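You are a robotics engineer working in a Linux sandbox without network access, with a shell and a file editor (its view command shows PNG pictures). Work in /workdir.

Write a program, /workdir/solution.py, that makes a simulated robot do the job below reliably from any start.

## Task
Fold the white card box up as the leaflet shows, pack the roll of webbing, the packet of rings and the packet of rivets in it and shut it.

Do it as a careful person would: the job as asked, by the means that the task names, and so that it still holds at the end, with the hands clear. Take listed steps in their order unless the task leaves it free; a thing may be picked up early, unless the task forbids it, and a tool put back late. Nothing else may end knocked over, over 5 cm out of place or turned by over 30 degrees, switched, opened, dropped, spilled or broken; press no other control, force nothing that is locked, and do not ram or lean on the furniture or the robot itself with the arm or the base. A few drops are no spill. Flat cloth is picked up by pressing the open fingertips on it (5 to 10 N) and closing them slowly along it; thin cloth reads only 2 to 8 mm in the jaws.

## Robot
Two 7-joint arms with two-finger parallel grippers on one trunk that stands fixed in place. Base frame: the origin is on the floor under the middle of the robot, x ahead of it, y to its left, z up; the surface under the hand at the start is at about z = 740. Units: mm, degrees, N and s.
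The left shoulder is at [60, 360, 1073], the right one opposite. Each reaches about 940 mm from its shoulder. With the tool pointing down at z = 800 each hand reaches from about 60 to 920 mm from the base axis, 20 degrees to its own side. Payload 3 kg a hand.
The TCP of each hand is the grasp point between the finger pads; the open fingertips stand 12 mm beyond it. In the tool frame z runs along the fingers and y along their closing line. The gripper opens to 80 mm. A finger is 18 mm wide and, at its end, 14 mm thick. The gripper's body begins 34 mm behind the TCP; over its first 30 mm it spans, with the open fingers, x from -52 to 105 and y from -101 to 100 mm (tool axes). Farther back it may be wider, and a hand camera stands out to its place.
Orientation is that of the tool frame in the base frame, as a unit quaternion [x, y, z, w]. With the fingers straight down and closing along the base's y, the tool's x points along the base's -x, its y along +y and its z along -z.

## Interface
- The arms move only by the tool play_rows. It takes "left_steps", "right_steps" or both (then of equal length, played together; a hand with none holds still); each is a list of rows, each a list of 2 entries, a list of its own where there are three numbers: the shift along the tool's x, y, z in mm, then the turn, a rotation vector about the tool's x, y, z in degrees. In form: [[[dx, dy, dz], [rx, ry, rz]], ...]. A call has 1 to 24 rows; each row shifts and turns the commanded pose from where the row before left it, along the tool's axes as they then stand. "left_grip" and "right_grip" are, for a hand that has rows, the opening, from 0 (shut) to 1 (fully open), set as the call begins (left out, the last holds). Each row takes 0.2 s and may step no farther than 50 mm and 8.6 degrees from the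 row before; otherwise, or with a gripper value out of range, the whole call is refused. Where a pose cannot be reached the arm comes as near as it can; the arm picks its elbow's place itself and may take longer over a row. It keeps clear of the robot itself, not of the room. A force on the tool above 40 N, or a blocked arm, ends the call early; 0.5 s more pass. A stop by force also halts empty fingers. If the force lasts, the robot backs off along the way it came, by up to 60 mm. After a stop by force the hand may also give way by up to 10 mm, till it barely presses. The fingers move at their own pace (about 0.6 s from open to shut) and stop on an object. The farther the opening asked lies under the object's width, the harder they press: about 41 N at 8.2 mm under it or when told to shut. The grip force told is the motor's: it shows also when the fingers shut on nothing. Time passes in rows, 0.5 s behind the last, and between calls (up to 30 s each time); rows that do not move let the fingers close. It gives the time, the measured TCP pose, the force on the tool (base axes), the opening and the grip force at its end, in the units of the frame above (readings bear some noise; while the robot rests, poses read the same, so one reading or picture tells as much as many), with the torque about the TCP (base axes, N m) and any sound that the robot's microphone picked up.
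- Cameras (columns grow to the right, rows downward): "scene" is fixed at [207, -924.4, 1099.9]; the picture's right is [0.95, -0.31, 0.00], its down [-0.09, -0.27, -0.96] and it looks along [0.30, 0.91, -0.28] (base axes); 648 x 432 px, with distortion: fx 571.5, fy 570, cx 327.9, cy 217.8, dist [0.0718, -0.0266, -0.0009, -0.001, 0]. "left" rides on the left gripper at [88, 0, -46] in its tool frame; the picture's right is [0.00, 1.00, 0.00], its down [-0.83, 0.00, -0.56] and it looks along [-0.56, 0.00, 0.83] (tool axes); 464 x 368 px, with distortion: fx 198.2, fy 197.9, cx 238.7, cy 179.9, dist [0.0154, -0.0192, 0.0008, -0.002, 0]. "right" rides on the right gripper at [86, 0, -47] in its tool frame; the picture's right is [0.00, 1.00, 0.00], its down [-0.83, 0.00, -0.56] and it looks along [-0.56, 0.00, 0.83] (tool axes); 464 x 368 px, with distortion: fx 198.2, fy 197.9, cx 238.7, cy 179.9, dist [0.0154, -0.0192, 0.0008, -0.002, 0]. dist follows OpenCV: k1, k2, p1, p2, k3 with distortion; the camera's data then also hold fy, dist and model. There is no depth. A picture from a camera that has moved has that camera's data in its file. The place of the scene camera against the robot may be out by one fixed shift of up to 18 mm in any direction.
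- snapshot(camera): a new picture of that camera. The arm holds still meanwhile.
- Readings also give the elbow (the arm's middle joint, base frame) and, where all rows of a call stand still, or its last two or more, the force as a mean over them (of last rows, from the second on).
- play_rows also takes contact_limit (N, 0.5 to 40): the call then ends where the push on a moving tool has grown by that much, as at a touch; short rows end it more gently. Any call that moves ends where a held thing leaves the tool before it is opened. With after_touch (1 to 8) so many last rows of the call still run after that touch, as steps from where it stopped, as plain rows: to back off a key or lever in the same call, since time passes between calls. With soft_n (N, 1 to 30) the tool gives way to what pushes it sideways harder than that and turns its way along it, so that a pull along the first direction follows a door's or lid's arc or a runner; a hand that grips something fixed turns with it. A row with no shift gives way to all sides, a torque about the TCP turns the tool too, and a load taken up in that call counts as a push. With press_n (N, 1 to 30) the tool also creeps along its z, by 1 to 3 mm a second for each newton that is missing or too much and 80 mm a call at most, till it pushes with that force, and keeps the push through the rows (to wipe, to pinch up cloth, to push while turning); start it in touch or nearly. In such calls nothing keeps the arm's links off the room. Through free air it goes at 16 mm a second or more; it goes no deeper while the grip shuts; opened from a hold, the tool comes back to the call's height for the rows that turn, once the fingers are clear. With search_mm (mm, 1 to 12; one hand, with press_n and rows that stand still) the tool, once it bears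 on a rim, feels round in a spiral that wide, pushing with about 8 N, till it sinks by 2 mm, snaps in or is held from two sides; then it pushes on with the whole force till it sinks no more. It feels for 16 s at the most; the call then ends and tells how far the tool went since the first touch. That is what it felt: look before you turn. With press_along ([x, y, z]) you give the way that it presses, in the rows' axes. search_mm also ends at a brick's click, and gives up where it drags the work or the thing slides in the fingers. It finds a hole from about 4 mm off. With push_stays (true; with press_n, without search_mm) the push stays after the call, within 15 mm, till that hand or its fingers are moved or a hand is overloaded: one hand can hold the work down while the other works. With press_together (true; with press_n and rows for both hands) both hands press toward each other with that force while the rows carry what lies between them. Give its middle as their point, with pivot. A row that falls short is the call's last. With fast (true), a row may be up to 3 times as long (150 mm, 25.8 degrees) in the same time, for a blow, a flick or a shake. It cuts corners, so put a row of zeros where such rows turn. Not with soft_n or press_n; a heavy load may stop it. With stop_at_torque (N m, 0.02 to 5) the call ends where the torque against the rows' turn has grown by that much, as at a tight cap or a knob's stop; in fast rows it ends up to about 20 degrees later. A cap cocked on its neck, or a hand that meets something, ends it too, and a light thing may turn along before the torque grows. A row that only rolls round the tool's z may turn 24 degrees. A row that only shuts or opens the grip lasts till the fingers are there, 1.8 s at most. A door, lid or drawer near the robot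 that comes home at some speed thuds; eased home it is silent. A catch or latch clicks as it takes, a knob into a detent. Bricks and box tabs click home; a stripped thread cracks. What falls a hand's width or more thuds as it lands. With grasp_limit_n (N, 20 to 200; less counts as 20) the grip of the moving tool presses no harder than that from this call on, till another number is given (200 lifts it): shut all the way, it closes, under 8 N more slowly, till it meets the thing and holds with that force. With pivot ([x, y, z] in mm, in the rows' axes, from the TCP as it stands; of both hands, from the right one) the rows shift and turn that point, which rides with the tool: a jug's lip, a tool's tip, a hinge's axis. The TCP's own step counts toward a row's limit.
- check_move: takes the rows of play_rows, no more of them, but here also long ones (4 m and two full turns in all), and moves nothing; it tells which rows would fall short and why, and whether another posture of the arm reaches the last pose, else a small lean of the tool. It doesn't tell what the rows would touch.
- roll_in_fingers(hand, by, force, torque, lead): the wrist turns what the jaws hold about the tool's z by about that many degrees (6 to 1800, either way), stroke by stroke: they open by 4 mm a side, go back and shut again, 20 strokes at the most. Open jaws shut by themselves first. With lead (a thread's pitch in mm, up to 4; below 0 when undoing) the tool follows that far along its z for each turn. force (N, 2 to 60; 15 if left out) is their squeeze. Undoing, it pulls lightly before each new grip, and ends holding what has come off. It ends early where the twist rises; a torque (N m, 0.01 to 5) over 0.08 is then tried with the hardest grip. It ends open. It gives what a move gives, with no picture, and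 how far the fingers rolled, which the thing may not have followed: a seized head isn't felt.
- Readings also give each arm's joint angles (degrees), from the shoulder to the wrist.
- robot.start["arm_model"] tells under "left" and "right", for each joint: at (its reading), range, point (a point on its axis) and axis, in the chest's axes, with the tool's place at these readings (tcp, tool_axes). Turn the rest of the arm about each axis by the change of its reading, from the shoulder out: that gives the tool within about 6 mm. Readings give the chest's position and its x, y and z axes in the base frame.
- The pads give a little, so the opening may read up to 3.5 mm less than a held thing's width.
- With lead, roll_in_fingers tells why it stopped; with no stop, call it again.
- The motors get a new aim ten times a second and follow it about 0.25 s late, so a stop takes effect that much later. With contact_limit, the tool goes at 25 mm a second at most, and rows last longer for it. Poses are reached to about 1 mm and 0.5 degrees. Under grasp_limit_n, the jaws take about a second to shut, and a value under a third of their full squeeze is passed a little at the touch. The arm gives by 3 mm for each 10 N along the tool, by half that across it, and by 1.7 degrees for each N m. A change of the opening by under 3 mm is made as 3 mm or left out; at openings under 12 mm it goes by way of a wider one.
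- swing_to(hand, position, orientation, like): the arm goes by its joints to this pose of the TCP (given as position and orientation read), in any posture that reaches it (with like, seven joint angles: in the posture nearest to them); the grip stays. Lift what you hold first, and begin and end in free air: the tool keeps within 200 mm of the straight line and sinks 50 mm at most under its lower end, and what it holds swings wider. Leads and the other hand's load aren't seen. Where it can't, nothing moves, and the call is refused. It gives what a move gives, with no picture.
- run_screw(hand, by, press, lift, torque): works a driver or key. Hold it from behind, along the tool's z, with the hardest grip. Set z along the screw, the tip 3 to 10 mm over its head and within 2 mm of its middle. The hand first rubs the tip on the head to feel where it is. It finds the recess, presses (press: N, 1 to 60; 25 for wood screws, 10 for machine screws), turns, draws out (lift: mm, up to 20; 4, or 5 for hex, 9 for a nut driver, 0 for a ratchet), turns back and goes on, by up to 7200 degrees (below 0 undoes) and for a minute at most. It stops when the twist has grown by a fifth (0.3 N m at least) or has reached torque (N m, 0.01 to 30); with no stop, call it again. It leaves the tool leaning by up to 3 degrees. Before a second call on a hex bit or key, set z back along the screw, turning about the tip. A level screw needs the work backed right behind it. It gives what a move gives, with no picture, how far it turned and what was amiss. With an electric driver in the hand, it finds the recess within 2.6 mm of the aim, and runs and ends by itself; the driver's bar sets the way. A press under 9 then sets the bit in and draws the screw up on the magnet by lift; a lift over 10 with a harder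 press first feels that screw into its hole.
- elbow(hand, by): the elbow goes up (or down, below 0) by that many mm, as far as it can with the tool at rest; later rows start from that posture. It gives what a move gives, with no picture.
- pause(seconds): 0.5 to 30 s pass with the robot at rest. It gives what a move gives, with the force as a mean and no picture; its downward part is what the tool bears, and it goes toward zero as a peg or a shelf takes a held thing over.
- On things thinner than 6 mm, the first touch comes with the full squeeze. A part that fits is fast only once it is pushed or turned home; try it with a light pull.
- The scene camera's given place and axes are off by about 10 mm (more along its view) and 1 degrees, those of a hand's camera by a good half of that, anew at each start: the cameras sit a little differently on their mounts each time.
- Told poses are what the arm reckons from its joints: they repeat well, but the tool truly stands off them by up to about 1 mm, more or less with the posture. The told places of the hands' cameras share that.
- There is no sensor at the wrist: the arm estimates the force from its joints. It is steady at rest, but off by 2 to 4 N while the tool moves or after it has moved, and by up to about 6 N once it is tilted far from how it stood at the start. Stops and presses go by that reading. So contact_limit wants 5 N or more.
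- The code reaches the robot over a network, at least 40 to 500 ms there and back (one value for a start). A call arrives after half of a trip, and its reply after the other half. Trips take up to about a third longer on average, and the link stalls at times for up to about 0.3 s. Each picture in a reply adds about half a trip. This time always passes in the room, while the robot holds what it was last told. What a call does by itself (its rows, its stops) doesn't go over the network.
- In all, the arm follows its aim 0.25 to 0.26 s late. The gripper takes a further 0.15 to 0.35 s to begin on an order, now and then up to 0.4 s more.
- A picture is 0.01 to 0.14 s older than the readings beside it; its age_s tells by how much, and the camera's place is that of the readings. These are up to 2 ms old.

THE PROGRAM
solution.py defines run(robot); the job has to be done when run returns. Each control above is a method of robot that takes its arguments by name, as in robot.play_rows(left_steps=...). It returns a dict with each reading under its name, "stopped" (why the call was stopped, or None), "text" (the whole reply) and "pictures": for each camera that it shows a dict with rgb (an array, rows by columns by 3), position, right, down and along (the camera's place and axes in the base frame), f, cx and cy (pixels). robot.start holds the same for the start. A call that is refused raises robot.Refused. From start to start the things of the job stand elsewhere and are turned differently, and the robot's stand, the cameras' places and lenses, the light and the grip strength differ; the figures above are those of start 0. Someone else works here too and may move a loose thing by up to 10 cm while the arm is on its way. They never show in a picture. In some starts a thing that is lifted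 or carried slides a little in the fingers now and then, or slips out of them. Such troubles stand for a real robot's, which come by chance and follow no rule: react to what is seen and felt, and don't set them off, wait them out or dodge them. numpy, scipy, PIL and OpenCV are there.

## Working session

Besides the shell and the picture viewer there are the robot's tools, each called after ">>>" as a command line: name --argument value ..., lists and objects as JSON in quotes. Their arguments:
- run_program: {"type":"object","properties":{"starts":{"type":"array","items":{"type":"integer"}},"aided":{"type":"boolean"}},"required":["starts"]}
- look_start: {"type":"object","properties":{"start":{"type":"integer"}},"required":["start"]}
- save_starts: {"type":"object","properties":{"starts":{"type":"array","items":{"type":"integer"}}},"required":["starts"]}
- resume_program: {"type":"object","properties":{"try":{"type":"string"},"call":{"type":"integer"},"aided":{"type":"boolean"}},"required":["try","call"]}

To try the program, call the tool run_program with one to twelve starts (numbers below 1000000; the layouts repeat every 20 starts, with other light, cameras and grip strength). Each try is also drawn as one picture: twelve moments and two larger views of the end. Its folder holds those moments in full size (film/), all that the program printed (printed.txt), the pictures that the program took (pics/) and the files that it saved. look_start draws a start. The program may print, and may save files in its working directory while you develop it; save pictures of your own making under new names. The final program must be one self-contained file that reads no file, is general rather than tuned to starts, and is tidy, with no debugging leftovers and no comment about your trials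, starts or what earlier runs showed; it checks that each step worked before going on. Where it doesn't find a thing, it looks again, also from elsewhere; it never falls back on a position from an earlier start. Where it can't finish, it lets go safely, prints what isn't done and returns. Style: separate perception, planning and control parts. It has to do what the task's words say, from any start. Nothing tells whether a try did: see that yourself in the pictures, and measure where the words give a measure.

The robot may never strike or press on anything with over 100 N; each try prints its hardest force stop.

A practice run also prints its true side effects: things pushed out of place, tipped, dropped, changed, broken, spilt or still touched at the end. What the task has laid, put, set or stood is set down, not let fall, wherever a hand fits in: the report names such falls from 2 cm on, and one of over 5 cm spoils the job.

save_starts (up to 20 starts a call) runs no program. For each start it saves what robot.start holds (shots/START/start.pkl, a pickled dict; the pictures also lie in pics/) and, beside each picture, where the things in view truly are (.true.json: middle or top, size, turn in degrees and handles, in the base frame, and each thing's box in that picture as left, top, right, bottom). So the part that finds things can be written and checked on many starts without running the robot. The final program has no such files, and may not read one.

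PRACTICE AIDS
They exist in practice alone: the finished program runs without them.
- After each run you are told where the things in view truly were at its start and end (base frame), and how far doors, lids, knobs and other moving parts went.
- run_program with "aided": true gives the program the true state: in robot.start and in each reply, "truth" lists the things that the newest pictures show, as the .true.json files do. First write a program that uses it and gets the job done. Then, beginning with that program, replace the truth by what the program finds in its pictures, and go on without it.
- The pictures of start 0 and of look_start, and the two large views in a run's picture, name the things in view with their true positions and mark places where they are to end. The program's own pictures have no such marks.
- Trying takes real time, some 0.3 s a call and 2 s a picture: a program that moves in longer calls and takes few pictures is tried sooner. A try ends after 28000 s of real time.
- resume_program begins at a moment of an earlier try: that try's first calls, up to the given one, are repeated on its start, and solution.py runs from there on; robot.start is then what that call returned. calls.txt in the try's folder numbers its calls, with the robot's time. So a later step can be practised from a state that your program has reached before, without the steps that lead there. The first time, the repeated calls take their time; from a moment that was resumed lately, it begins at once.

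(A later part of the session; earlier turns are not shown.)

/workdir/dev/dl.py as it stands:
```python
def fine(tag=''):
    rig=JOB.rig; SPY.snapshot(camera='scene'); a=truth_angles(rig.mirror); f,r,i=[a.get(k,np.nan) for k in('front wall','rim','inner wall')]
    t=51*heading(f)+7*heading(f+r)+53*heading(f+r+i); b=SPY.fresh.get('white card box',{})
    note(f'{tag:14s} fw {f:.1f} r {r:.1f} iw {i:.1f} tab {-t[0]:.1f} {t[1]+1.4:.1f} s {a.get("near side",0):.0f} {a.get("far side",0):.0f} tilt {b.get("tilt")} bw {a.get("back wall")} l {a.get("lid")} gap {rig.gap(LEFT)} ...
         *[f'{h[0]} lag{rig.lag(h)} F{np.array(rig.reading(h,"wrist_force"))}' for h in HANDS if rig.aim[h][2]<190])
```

>>> run_program --starts '[22,28,29,30,31,32]' --aided true

```text
start 22: the program ran to its end; ended at 1271 s after 554 calls; force stops 0; side effects: none; picture: runs/122_start22/film.png
truly, at the start (base frame, mm): white card box middle [535.0, -139.0, 741.0], turned 12.0 degrees; roll of webbing middle [731.0, -374.0, 750.0], turned 117.0 degrees; white card box inside top [535.0, -137.0, 743.0], turned 12.0 degrees; packet of rings middle [555.0, -487.0, 750.0], turned -157.0 degrees; packet of rivets middle [637.0, 241.0, 750.0], turned -74.0 degrees; white card box inner wall middle [569.0, -305.0, 741.0], turned to -0.0 degrees (shut 90.0, open 0.0); white card box left front ear middle [443.0, -273.0, 741.0], turned to -0.0 degrees (shut 90.0, open 0.0); white card box wall top middle [564.0, -277.0, 741.0], turned to -0.0 degrees (shut 90.0, open 0.0); white card box right back ear middle [627.0, -6.0, 741.0], turned to 0.0 degrees (shut 90.0, open 0.0); white card box back wall middle [513.0, -29.0, 741.0], turned to -0.0 degrees (shut 90.0, open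 0.0); white card box right lid wing middle [595.0, 101.0, 741.0], turned to 0.0 degrees (shut 90.0, open 0.0); white card box lid middle [491.0, 76.0, 741.0], turned to 0.0 degrees (shut 90.0, open 0.0); white card box front wall middle [558.0, -249.0, 741.0], turned to -0.0 degrees (shut 90.0, open 0.0); suitcase wheel middle [550.0, -745.0, 746.0], turned -90.0 degrees; white card box right side middle [650.0, -115.0, 741.0], turned to 0.0 degrees (shut 90.0, open 0.0); axle pin middle [460.0, -770.0, 766.0], turned -90.0 degrees
truly, at the end (base frame, mm): white card box middle [495.0, -106.0, 741.0], turned -11.0 degrees; roll of webbing middle [455.0, -108.0, 753.0], turned 76.0 degrees; white card box inside top [495.0, -104.0, 743.0], turned -11.0 degrees; packet of rings middle [506.0, -56.0, 753.0], turned 169.0 degrees; packet of rivets middle [530.0, -136.0, 753.0], turned -11.0 degrees; white card box wall top middle [479.0, -188.0, 793.0], turned to 86.2 degrees (shut 90.0, open 0.0); white card box front wall middle [478.0, -191.0, 767.0], turned to 89.4 degrees (shut 90.0, open 0.0); white card box inner wall middle [479.0, -184.0, 768.0], turned to 93.0 degrees (shut 90.0, open 0.0); white card box lid middle [496.0, -101.0, 789.0], turned to 92.6 degrees (shut 90.0, open 0.0); white card box right side middle [585.0, -124.0, 767.0], turned to 89.5 degrees (shut 90.0, open 0.0); white card box right lid wing middle [582.0, -120.0, 769.0], turned to 88.0 degrees (shut 90.0, open 0.0); white card box left lid wing middle [412.0, -86.0, 769.0], turned to 95.8 degrees (shut 90.0, open 0.0); white card box left side middle [405.0, -88.0, 767.0], turned to 90.1 degrees (shut 90.0, open 0.0); white card box right back ear middle [574.0, -36.0, 767.0], turned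 to 89.6 degrees (shut 90.0, open 0.0); white card box back wall middle [512.0, -21.0, 767.0], turned to 89.7 degrees (shut 90.0, open 0.0); white card box left back ear middle [450.0, -12.0, 767.0], turned to 89.6 degrees (shut 90.0, open 0.0)
truly, parts that move: white card box inner wall turns from 90 (shut) to 0 (open) degrees: -0 at the start, -0 to 128.5 on the way, 93 at the end; white card box left front ear turns from 90 (shut) to 0 (open) degrees: -0 at the start, -45.9 to 165.2 on the way, 89.6 at the end; white card box wall top turns from 90 (shut) to 0 (open) degrees: -0 at the start, -0.4 to 87.3 on the way, 86.2 at the end; white card box right back ear turns from 90 (shut) to 0 (open) degrees: 0 at the start, -52.6 to 163.9 on the way, 89.6 at the end; white card box back wall turns from 90 (shut) to 0 (open) degrees: -0 at the start, -0.5 to 90.5 on the way, 89.7 at the end; white card box right lid wing turns from 90 (shut) to 0 (open) degrees: 0 at the start, 0 to 166.9 on the way, 88 at the end; white card box lid turns from 90 (shut) to 0 (open) degrees: 0 at the start, -0.7 to 92.6 on the way, 92.6 at the end; white card box front wall turns from 90 (shut) to 0 (open) degrees: -0 at the start, -0.1 to 90.5 on the way, 89.4 at the end
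DONE

start 28: the program ran to its end; ended at 855 s after 386 calls; force stops 1, the hardest at 40 N; side effects: none; picture: runs/122_start28/film.png
truly, at the start (base frame, mm): white card box middle [527.0, 5.0, 741.0], turned -19.0 degrees; roll of webbing middle [697.0, -321.0, 750.0], turned -58.0 degrees; white card box inside top [528.0, 7.0, 743.0], turned -19.0 degrees; packet of rings middle [611.0, -428.0, 750.0], turned -79.0 degrees; packet of rivets middle [595.0, 432.0, 750.0], turned 56.0 degrees; white card box lid middle [599.0, 212.0, 741.0], turned to 0.0 degrees (shut 90.0, open 0.0); white card box lid flap middle [633.0, 309.0, 741.0], turned to 0.0 degrees (shut 90.0, open 0.0); white card box right lid wing middle [701.0, 180.0, 741.0], turned to 0.0 degrees (shut 90.0, open 0.0); white card box back wall middle [564.0, 111.0, 741.0], turned to -0.0 degrees (shut 90.0, open 0.0); white card box left lid wing middle [500.0, 251.0, 741.0], turned to 0.0 degrees (shut 90.0, open 0.0); white card box inner wall middle [472.0, -155.0, 741.0], turned to -0.0 degrees (shut 90.0, open 0.0); white card box wall top middle [481.0, -128.0, 741.0], turned to -0.0 degrees (shut 90.0, open 0.0); white card box right back ear middle [675.0, 72.0, 741.0], turned to 0.0 degrees (shut 90.0, open 0.0); white card box right front ear middle [601.0, -139.0, 741.0], turned to -0.0 degrees (shut 90.0, open 0.0); white card box front wall middle [490.0, -101.0, 741.0], turned to -0.0 degrees (shut 90.0, open 0.0); white card box left back ear middle [454.0, 149.0, 741.0], turned to 0.0 degrees (shut 90.0, open 0.0)
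truly, at the end (base frame, mm): white card box middle [512.0, -62.0, 741.0], turned -11.0 degrees; roll of webbing middle [709.0, -410.0, 750.0], turned -58.0 degrees; white card box inside top [512.0, -60.0, 743.0], turned -11.0 degrees; packet of rings middle [611.0, -428.0, 750.0], turned -79.0 degrees; packet of rivets middle [595.0, 432.0, 750.0], turned 56.0 degrees; white card box lid flap middle [565.0, 216.0, 871.0], turned to 0.7 degrees (shut 90.0, open 0.0); white card box left lid wing middle [445.0, 155.0, 817.0], turned to 0.2 degrees (shut 90.0, open 0.0); white card box wall top middle [496.0, -144.0, 793.0], turned to 83.9 degrees (shut 90.0, open 0.0); white card box lid middle [549.0, 132.0, 815.0], turned to -0.6 degrees (shut 90.0, open 0.0); white card box front wall middle [495.0, -147.0, 767.0], turned to 89.5 degrees (shut 90.0, open 0.0); white card box inner wall middle [497.0, -140.0, 768.0], turned to 95.3 degrees (shut 90.0, open 0.0); white card box right lid wing middle [654.0, 115.0, 817.0], turned to 0.6 degrees (shut 90.0, open 0.0); white card box right side middle [602.0, -79.0, 767.0], turned to 88.9 degrees (shut 90.0, open 0.0); white card box left side middle [422.0, -44.0, 767.0], turned to 90.1 degrees (shut 90.0, open 0.0); white card box back wall middle [532.0, 44.0, 756.0], turned to 33.8 degrees (shut 90.0, open 0.0); white card box left back ear middle [466.0, 33.0, 767.0], turned to 88.2 degrees (shut 90.0, open 0.0)
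truly, parts that move: white card box lid turns from 90 (shut) to 0 (open) degrees: 0 at the start, -1 to 3.7 on the way, -0.6 at the end; white card box lid flap turns from 90 (shut) to 0 (open) degrees: 0 at the start, 0 to 0.9 on the way, 0.7 at the end; white card box right lid wing turns from 90 (shut) to 0 (open) degrees: 0 at the start, 0 to 0.6 on the way, 0.6 at the end; white card box back wall turns from 90 (shut) to 0 (open) degrees: -0 at the start, -0.2 to 85.9 on the way, 33.8 at the end; white card box left lid wing turns from 90 (shut) to 0 (open) degrees: 0 at the start, 0 to 0.2 on the way, 0.2 at the end; white card box inner wall turns from 90 (shut) to 0 (open) degrees: -0 at the start, -0 to 119.7 on the way, 95.3 at the end; white card box wall top turns from 90 (shut) to 0 (open) degrees: -0 at the start, -0.4 to 84.3 on the way, 83.9 at the end; white card box right back ear turns from 90 (shut) to 0 (open) degrees: 0 at the start, -52.5 to 163.8 on the way, 87.3 at the end
, approached as far as the arm can: row 23 (row 23: the arm is stretched; short by 4.0 mm and 1.0 degrees)
[326] STOP ['succeeds', 'tip', 'work'] right hand out of reach, approached as far as the arm can: row 1 (row 1: the arm is stretched; short by 5.0 mm and 1.0 degrees)
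[327] STOP ['succeeds', 'tip', 'work'] right hand out of reach, approached as far as the arm can: row 1 (row 1: the arm is stretched; short by 5.0 mm and 1.0 degrees)
[330] STOP ['tip', '__exit__', 'holding_wall'] right hand out of reach, approached as far as the arm can: row 1 (row 1: the arm is stretched; short by 15.0 mm and 0.0 degrees)
raising the back wall: right hand out of reach, approached as far as the arm can: row 1 (row 1: the arm is stretched; short by 15.0 mm and 0.0 degrees)
[348] STOP ['succeeds', 'tip', 'work'] right hand out of reach, approached as far as the arm can: row 23 (row 23: the arm is stretched; short by 5.0 mm and 2.0 degrees)
[349] STOP ['succeeds', 'tip', 'work'] right hand out of reach, approached as far as the arm can: row 1 (row 1: the arm is stretched; short by 9.0 mm and 3.0 degrees)
[350] STOP ['succeeds', 'tip', 'work'] right hand out of reach, approached as far as the arm can: row 1 (row 1: the arm is stretched; short by 9.0 mm and 3.0 degrees)
[353] STOP ['tip', '__exit__', 'holding_wall'] right hand out of reach, approached as far as the arm can: row 1 (row 1: the arm is stretched; short by 15.0 mm and 0.0 degrees)
raising the back wall: right hand out of reach, approached as far as the arm can: row 1 (row 1: the arm is stretched; short by 15.0 mm and 0.0 degrees)
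[371] STOP ['succeeds', 'tip', 'work'] right hand out of reach, approached as far as the arm can: row 22 (row 22: the arm is stretched; short by 5.0 mm and 2.0 degrees)
[372] STOP ['succeeds', 'tip', 'work'] right hand out of reach, approached as far as the arm can: row 1 (row 1: the arm is stretched; short by 8.0 mm and 3.0 degrees)
[373] STOP ['succeeds', 'tip', 'work'] right hand out of reach, approached as far as the arm can: row 1 (row 1: the arm is stretched; short by 8.0 mm and 3.0 degrees)
[376] STOP ['tip', '__exit__', 'holding_wall'] right hand out of reach, approached as far as the arm can: row 1 (row 1: the arm is stretched; short by 15.0 mm and 0.0 degrees)
raising the back wall: right hand out of reach, approached as far as the arm can: row 1 (row 1: the arm is stretched; short by 15.0 mm and 0.0 degrees)
END raising the back wall GiveUp no success in raising the back wall

start 29: the program ran to its end; ended at 1212 s after 614 calls; force stops 2, the hardest at 40 N; side effects: none; picture: runs/122_start29/film.png
truly, at the start (base frame, mm): white card box middle [450.0, -105.0, 741.0], turned 10.0 degrees; roll of webbing middle [370.0, -407.0, 750.0], turned -75.0 degrees; white card box inside top [450.0, -103.0, 743.0], turned 10.0 degrees; packet of rings middle [594.0, -337.0, 750.0], turned 15.0 degrees; packet of rivets middle [372.0, 300.0, 750.0], turned -141.0 degrees; white card box back wall middle [431.0, 6.0, 741.0], turned to -0.0 degrees (shut 90.0, open 0.0); white card box right back ear middle [547.0, 25.0, 741.0], turned to 0.0 degrees (shut 90.0, open 0.0); white card box right lid wing middle [518.0, 133.0, 741.0], turned to 0.0 degrees (shut 90.0, open 0.0); white card box lid middle [413.0, 112.0, 741.0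], turned to 0.0 degrees (shut 90.0, open 0.0); white card box right side middle [565.0, -85.0, 741.0], turned to 0.0 degrees (shut 90.0, open 0.0); white card box lid flap middle [396.0, 213.0, 741.0], turned to 0.0 degrees (shut 90.0, open 0.0); white card box left lid wing middle [307.0, 97.0, 741.0], turned to 0.0 degrees (shut 90.0, open 0.0); white card box left back ear middle [316.0, -14.0, 741.0], turned to 0.0 degrees (shut 90.0, open 0.0); leaflet middle [755.0, -32.0, 873.0], turned -102.0 degrees; white card box inner wall middle [478.0, -272.0, 741.0], turned to -0.0 degrees (shut 90.0, open 0.0); white card box left front ear middle [353.0, -235.0, 741.0], turned to -0.0 degrees (shut 90.0, open 0.0)
truly, at the end (base frame, mm): white card box middle [444.0, -112.0, 741.0], turned -12.0 degrees; roll of webbing middle [404.0, -113.0, 753.0], turned -117.0 degrees; white card box inside top [444.0, -110.0, 743.0], turned -12.0 degrees; packet of rings middle [456.0, -61.0, 753.0], turned -12.0 degrees; packet of rivets middle [476.0, -143.0, 753.0], turned 168.0 degrees; white card box wall top middle [427.0, -193.0, 793.0], turned to 84.3 degrees (shut 90.0, open 0.0); white card box front wall middle [426.0, -197.0, 767.0], turned to 89.5 degrees (shut 90.0, open 0.0); white card box lid flap middle [428.0, -185.0, 773.0], turned to 87.6 degrees (shut 90.0, open 0.0); white card box inner wall middle [427.0, -190.0, 768.0], turned to 94.9 degrees (shut 90.0, open 0.0); white card box right lid wing middle [530.0, -126.0, 773.0], turned to 87.9 degrees (shut 90.0, open 0.0); white card box right side middle [533.0, -131.0, 767.0], turned to 89.5 degrees (shut 90.0, open 0.0); white card box lid middle [445.0, -105.0, 793.0], turned to 92.0 degrees (shut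 90.0, open 0.0); white card box left lid wing middle [361.0, -91.0, 773.0], turned to 94.9 degrees (shut 90.0, open 0.0); white card box left side middle [354.0, -93.0, 767.0], turned to 90.2 degrees (shut 90.0, open 0.0); white card box right back ear middle [523.0, -43.0, 767.0], turned to 89.4 degrees (shut 90.0, open 0.0); white card box back wall middle [462.0, -26.0, 767.0], turned to 87.5 degrees (shut 90.0, open 0.0)
truly, parts that move: white card box back wall turns from 90 (shut) to 0 (open) degrees: -0 at the start, -0.1 to 90.5 on the way, 87.5 at the end; white card box right back ear turns from 90 (shut) to 0 (open) degrees: 0 at the start, -53.7 to 164.3 on the way, 89.4 at the end; white card box right lid wing turns from 90 (shut) to 0 (open) degrees: 0 at the start, 0 to 167.1 on the way, 87.9 at the end; white card box lid turns from 90 (shut) to 0 (open) degrees: 0 at the start, -0.8 to 92 on the way, 92 at the end; white card box right side turns from 90 (shut) to 0 (open) degrees: 0 at the start, 0 to 153.3 on the way, 89.5 at the end; white card box lid flap turns from 90 (shut) to 0 (open) degrees: 0 at the start, 0 to 143.6 on the way, 87.6 at the end; white card box left lid wing turns from 90 (shut) to 0 (open) degrees: 0 at the start, 0 to 171.2 on the way, 94.9 at the end; white card box left back ear turns from 90 (shut) to 0 (open) degrees: 0 at the start, -52.8 to 165.2 on the way, 89.5 at the end
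[262] STOP ['__enter__', 'pinching', 'work'] stopped in row 1 (left hand): the force on the tool passed its limit at 40 N (the readings are from after the stop); the commanded pose is n
[283] STOP ['roll_front', 'latch', 'work'] stopped in row 3 (right hand): the held thing left the tool; the commanded pose is now the measured one
[286] STOP ['roll_front', 'latch', 'work'] stopped in row 3 (right hand): the held thing left the tool; the commanded pose is now the measured one
[292] STOP ['latch', 'pinch_walls', 'work'] stopped in row 1 (right hand): the force on the tool passed its limit at 40 N (the readings are from after the stop); the commanded pose is 
DONE

start 30: the program ran to its end; ended at 1277 s after 565 calls; force stops 0; side effects: none; picture: runs/122_start30/film.png
truly, at the start (base frame, mm): white card box middle [459.0, -1.0, 741.0], turned -14.0 degrees; roll of webbing middle [361.0, -244.0, 750.0], turned 73.0 degrees; white card box inside top [460.0, 1.0, 743.0], turned -14.0 degrees; packet of rings middle [588.0, -314.0, 750.0], turned 98.0 degrees; packet of rivets middle [395.0, 379.0, 750.0], turned 104.0 degrees; white card box inner wall middle [417.0, -165.0, 741.0], turned to -0.0 degrees (shut 90.0, open 0.0); white card box right front ear middle [545.0, -139.0, 741.0], turned to -0.0 degrees (shut 90.0, open 0.0); white card box wall top middle [424.0, -137.0, 741.0], turned to -0.0 degrees (shut 90.0, open 0.0); white card box front wall middle [431.0, -109.0, 741.0], turned to -0.0 degrees (shut 90.0, open 0.0); white card box right lid wing middle [618.0, 189.0, 741.0], turned to 0.0 degrees (shut 90.0, open 0.0); white card box right back ear middle [600.0, 79.0, 741.0], turned to 0.0 degrees (shut 90.0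, open 0.0); white card box lid middle [513.0, 212.0, 741.0], turned to 0.0 degrees (shut 90.0, open 0.0); white card box back wall middle [487.0, 108.0, 741.0], turned to -0.0 degrees (shut 90.0, open 0.0); leaflet middle [769.0, -32.0, 873.0], turned -89.0 degrees; white card box lid flap middle [539.0, 311.0, 741.0], turned to 0.0 degrees (shut 90.0, open 0.0); white card box right side middle [573.0, -30.0, 741.0], turned to 0.0 degrees (shut 90.0, open 0.0)
truly, at the end (base frame, mm): white card box middle [485.0, -109.0, 741.0], turned -10.0 degrees; roll of webbing middle [443.0, -110.0, 753.0], turned 33.0 degrees; white card box inside top [485.0, -107.0, 743.0], turned -10.0 degrees; packet of rings middle [494.0, -57.0, 753.0], turned -10.0 degrees; packet of rivets middle [519.0, -138.0, 753.0], turned 170.0 degrees; white card box wall top middle [470.0, -191.0, 793.0], turned to 78.3 degrees (shut 90.0, open 0.0); white card box front wall middle [469.0, -194.0, 767.0], turned to 89.6 degrees (shut 90.0, open 0.0); white card box inner wall middle [471.0, -187.0, 769.0], turned to 100.7 degrees (shut 90.0, open 0.0); white card box lid flap middle [471.0, -183.0, 770.0], turned to 86.8 degrees (shut 90.0, open 0.0); white card box left front ear middle [409.0, -180.0, 767.0], turned to 89.6 degrees (shut 90.0, open 0.0); white card box lid middle [486.0, -102.0, 792.0], turned to 93.0 degrees (shut 90.0, open 0.0); white card box right lid wing middle [572.0, -120.0, 772.0], turned to 88.5 degrees (shut 90.0, open 0.0); white card box right side middle [575.0, -125.0, 767.0], turned to 89.6 degrees (shut 90.0, open 0.0); white card box left lid wing middle [399.0, -89.0, 772.0], turned to 88.0 degrees (shut 90.0, open 0.0); white card box left side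 middle [395.0, -92.0, 767.0], turned to 89.9 degrees (shut 90.0, open 0.0); white card box right back ear middle [562.0, -38.0, 767.0], turned to 89.4 degrees (shut 90.0, open 0.0)
truly, parts that move: white card box inner wall turns from 90 (shut) to 0 (open) degrees: -0 at the start, -0 to 128.5 on the way, 100.7 at the end; white card box right front ear turns from 90 (shut) to 0 (open) degrees: -0 at the start, -46.7 to 167.1 on the way, 89.6 at the end; white card box wall top turns from 90 (shut) to 0 (open) degrees: -0 at the start, -0.5 to 80.4 on the way, 78.3 at the end; white card box front wall turns from 90 (shut) to 0 (open) degrees: -0 at the start, -0.1 to 90.5 on the way, 89.6 at the end; white card box right lid wing turns from 90 (shut) to 0 (open) degrees: 0 at the start, 0 to 167.4 on the way, 88.5 at the end; white card box right back ear turns from 90 (shut) to 0 (open) degrees: 0 at the start, -53.2 to 166.5 on the way, 89.4 at the end; white card box lid turns from 90 (shut) to 0 (open) degrees: 0 at the start, -0.8 to 93 on the way, 93 at the end; white card box back wall turns from 90 (shut) to 0 (open) degrees: -0 at the start, -0.4 to 90.5 on the way, 87.5 at the end
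DONE

start 31: the program ran to its end; ended at 1116 s after 540 calls; force stops 1, the hardest at 40 N; side effects: none; picture: runs/122_start31/film.png
truly, at the start (base frame, mm): white card box middle [478.0, -83.0, 741.0], turned 19.0 degrees; roll of webbing middle [444.0, -419.0, 750.0], turned 7.0 degrees; white card box inside top [477.0, -81.0, 743.0], turned 19.0 degrees; packet of rings middle [584.0, -396.0, 750.0], turned -68.0 degrees; packet of rivets middle [591.0, 401.0, 750.0], turned 33.0 degrees; white card box back wall middle [441.0, 23.0, 741.0], turned to -0.0 degrees (shut 90.0, open 0.0); white card box lid middle [406.0, 124.0, 741.0], turned to 0.0 degrees (shut 90.0, open 0.0); white card box left back ear middle [330.0, -16.0, 741.0], turned to 0.0 degrees (shut 90.0, open 0.0); white card box left lid wing middle [304.0, 93.0, 741.0], turned to 0.0 degrees (shut 90.0, open 0.0); white card box right back ear middle [552.0, 61.0, 741.0], turned to 0.0 degrees (shut 90.0, open 0.0); white card box right lid wing middle [506.0, 162.0, 741.0], turned to 0.0 degrees (shut 90.0, open 0.0); white card box left front ear middle [404.0, -227.0, 741.0], turned to -0.0 degrees (shut 90.0, open 0.0); white card box lid flap middle [372.0, 221.0, 741.0], turned to 0.0 degrees (shut 90.0, open 0.0); white card box left side middle [367.0, -121.0, 741.0], turned to 0.0 degrees (shut 90.0, open 0.0); white card box inner wall middle [533.0, -243.0, 741.0], turned to -0.0 degrees (shut 90.0, open 0.0); white card box wall top middle [524.0, -216.0, 741.0], turned to -0.0 degrees (shut 90.0, open 0.0)
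truly, at the end (base frame, mm): white card box middle [480.0, -109.0, 741.0], turned -10.0 degrees; roll of webbing middle [439.0, -110.0, 753.0], turned -34.0 degrees; white card box inside top [480.0, -107.0, 743.0], turned -10.0 degrees; packet of rings middle [490.0, -58.0, 753.0], turned 170.0 degrees; packet of rivets middle [512.0, -137.0, 753.0], turned -10.0 degrees; white card box wall top middle [466.0, -191.0, 793.0], turned to 84.4 degrees (shut 90.0, open 0.0); white card box front wall middle [465.0, -194.0, 767.0], turned to 89.5 degrees (shut 90.0, open 0.0); white card box lid flap middle [467.0, -183.0, 774.0], turned to 88.0 degrees (shut 90.0, open 0.0); white card box inner wall middle [466.0, -187.0, 768.0], turned to 94.7 degrees (shut 90.0, open 0.0); white card box lid middle [481.0, -102.0, 794.0], turned to 91.6 degrees (shut 90.0, open 0.0); white card box right lid wing middle [567.0, -120.0, 774.0], turned to 87.9 degrees (shut 90.0, open 0.0); white card box right side middle [570.0, -125.0, 767.0], turned to 89.5 degrees (shut 90.0, open 0.0); white card box left lid wing middle [394.0, -90.0, 774.0], turned to 88.0 degrees (shut 90.0, open 0.0); white card box left side middle [390.0, -93.0, 767.0], turned to 90.1 degrees (shut 90.0, open 0.0); suitcase wheel middle [500.0, -645.0, 746.0], turned -90.0 degrees; suitcase wheel middle [595.0, -645.0, 746.0], turned -90.0 degrees
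truly, parts that move: white card box back wall turns from 90 (shut) to 0 (open) degrees: -0 at the start, -0.4 to 90.5 on the way, 87.4 at the end; white card box lid turns from 90 (shut) to 0 (open) degrees: 0 at the start, -0.7 to 91.9 on the way, 91.6 at the end; white card box left back ear turns from 90 (shut) to 0 (open) degrees: 0 at the start, -54.7 to 164.2 on the way, 89.5 at the end; white card box left lid wing turns from 90 (shut) to 0 (open) degrees: 0 at the start, 0 to 166.1 on the way, 88 at the end; white card box right back ear turns from 90 (shut) to 0 (open) degrees: 0 at the start, -53.1 to 162.9 on the way, 89.4 at the end; white card box right lid wing turns from 90 (shut) to 0 (open) degrees: 0 at the start, 0 to 166.6 on the way, 87.9 at the end; white card box left front ear turns from 90 (shut) to 0 (open) degrees: -0 at the start, -46.8 to 165.5 on the way, 89.6 at the end; white card box lid flap turns from 90 (shut) to 0 (open) degrees: 0 at the start, 0 to 145.8 on the way, 88 at the end
[211] STOP ['__enter__', 'pinching', 'work'] stopped in row 1 (left hand): the force on the tool passed its limit at 40 N (the readings are from after the stop); the commanded pose is n
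[233] STOP ['roll_front', 'latch', 'work'] stopped in row 3 (right hand): the held thing left the tool; the commanded pose is now the measured one
[236] STOP ['roll_front', 'latch', 'work'] stopped in row 3 (right hand): the held thing left the tool; the commanded pose is now the measured one
DONE

start 32: the program ran to its end; ended at 1120 s after 555 calls; force stops 1, the hardest at 40 N; side effects: none; picture: runs/122_start32/film.png
truly, at the start (base frame, mm): white card box middle [486.0, -74.0, 741.0], turned 26.0 degrees; roll of webbing middle [670.0, -333.0, 750.0], turned 132.0 degrees; white card box inside top [485.0, -72.0, 743.0], turned 26.0 degrees; packet of rings middle [516.0, -487.0, 750.0], turned 0.0 degrees; packet of rivets middle [563.0, 258.0, 750.0], turned 65.0 degrees; white card box back wall middle [436.0, 27.0, 741.0], turned to -0.0 degrees (shut 90.0, open 0.0); white card box inner wall middle [561.0, -226.0, 741.0], turned to -0.0 degrees (shut 90.0, open 0.0); white card box lid middle [388.0, 123.0, 741.0], turned to -0.0 degrees (shut 90.0, open 0.0); white card box left back ear middle [332.0, -26.0, 741.0], turned to 0.0 degrees (shut 90.0, open 0.0); white card box left front ear middle [431.0, -226.0, 741.0], turned to -0.0 degrees (shut 90.0, open 0.0); white card box wall top middle [549.0, -200.0, 741.0], turned to -0.0 degrees (shut 90.0, open 0.0); white card box left lid wing middle [291.0, 78.0, 741.0], turned to 0.0 degrees (shut 90.0, open 0.0); white card box right back ear middle [541.0, 78.0, 741.0], turned to 0.0 degrees (shut 90.0, open 0.0); white card box front wall middle [536.0, -174.0, 741.0], turned to -0.0 degrees (shut 90.0, open 0.0); white card box right lid wing middle [483.0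, 173.0, 741.0], turned to 0.0 degrees (shut 90.0, open 0.0); white card box left side middle [381.0, -126.0, 741.0], turned to 0.0 degrees (shut 90.0, open 0.0)
truly, at the end (base frame, mm): white card box middle [493.0, -109.0, 741.0], turned -11.0 degrees; roll of webbing middle [453.0, -111.0, 753.0], turned 91.0 degrees; white card box inside top [494.0, -107.0, 743.0], turned -11.0 degrees; packet of rings middle [505.0, -58.0, 753.0], turned -11.0 degrees; packet of rivets middle [526.0, -140.0, 753.0], turned 168.0 degrees; white card box wall top middle [477.0, -191.0, 793.0], turned to 82.4 degrees (shut 90.0, open 0.0); white card box front wall middle [476.0, -194.0, 767.0], turned to 89.5 degrees (shut 90.0, open 0.0); white card box lid flap middle [479.0, -183.0, 773.0], turned to 87.8 degrees (shut 90.0, open 0.0); white card box inner wall middle [478.0, -187.0, 768.0], turned to 96.8 degrees (shut 90.0, open 0.0); white card box left front ear middle [416.0, -179.0, 767.0], turned to 89.6 degrees (shut 90.0, open 0.0); white card box lid middle [495.0, -102.0, 793.0], turned to 91.9 degrees (shut 90.0, open 0.0); white card box right lid wing middle [580.0, -122.0, 774.0], turned to 87.9 degrees (shut 90.0, open 0.0); white card box right side middle [583.0, -127.0, 767.0], turned to 89.5 degrees (shut 90.0, open 0.0); white card box left lid wing middle [410.0, -89.0, 774.0], turned to 94.7 degrees (shut 90.0, open 0.0); white card box left side middle [404.0, -91.0, 767.0], turned to 90.0 degrees (shut 90.0, open 0.0); white card box right back ear middle [571.0, -39.0, 767.0], turned to 89.4 degrees (shut 90.0, open 0.0)
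truly, parts that move: white card box back wall turns from 90 (shut) to 0 (open) degrees: -0 at the start, -0.2 to 90.5 on the way, 87.5 at the end; white card box inner wall turns from 90 (shut) to 0 (open) degrees: -0 at the start, -0 to 128.5 on the way, 96.8 at the end; white card box lid turns from 90 (shut) to 0 (open) degrees: -0 at the start, -0.7 to 91.9 on the way, 91.9 at the end; white card box left back ear turns from 90 (shut) to 0 (open) degrees: 0 at the start, -53.1 to 164.2 on the way, 89.5 at the end; white card box left front ear turns from 90 (shut) to 0 (open) degrees: -0 at the start, -46.2 to 165.5 on the way, 89.6 at the end; white card box wall top turns from 90 (shut) to 0 (open) degrees: -0 at the start, -0.4 to 85.7 on the way, 82.4 at the end; white card box left lid wing turns from 90 (shut) to 0 (open) degrees: 0 at the start, 0 to 170.6 on the way, 94.7 at the end; white card box right back ear turns from 90 (shut) to 0 (open) degrees: 0 at the start, -52.3 to 164.8 on the way, 89.4 at the end
[196] STOP ['__enter__', 'pinching', 'work'] stopped in row 1 (left hand): the force on the tool passed its limit at 40 N (the readings are from after the stop); the commanded pose is n
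DONE
```

```bash
cd /workdir; ls; wc -l src/*; cat dev/build.sh
```

```text
__pycache__
dev
pics
runs
shots
sites
solution.py
src
src_bak_0010
src_bak_2140
src_bak_2225
src_bak_2340
src_final_0100
start0
view
   152 src/a_base.py
   139 src/b_model.py
   409 src/c_percept.py
   626 src/d_plan.py
   243 src/e_control.py
   637 src/f_job.py
    37 src/g_run.py
  2243 total
#!/bin/bash
# build.sh [driver.py [checkpoint.pkl [first step]]]
cd /workdir; cat src/[a-g]_*.py > solution.py
if [ -n "$1" ]; then cat dev/harness.py dev/dl.py >> solution.py
 if [ -n "$2" ]; then python3 - "$2" >> solution.py <<'P'
import sys,pickle,zlib,base64,re
c=pickle.load(open(sys.argv[1],'rb')); c['n']=int(re.findall(r'c(\d+)\.pkl',sys.argv[1])[0])
print('STATE=',base64.b64encode(zlib.compress(pickle.dumps(c))))
P
 fi
 [ -n "$3" ] && echo "FIRST=$3" >> solution.py
 cat dev/$1 >> solution.py
else grep -v -E '^ *(note|peek|fine)\(' solution.py > s.tmp; mv s.tmp solution.py
fi
python3 -m py_compile solution.py
```

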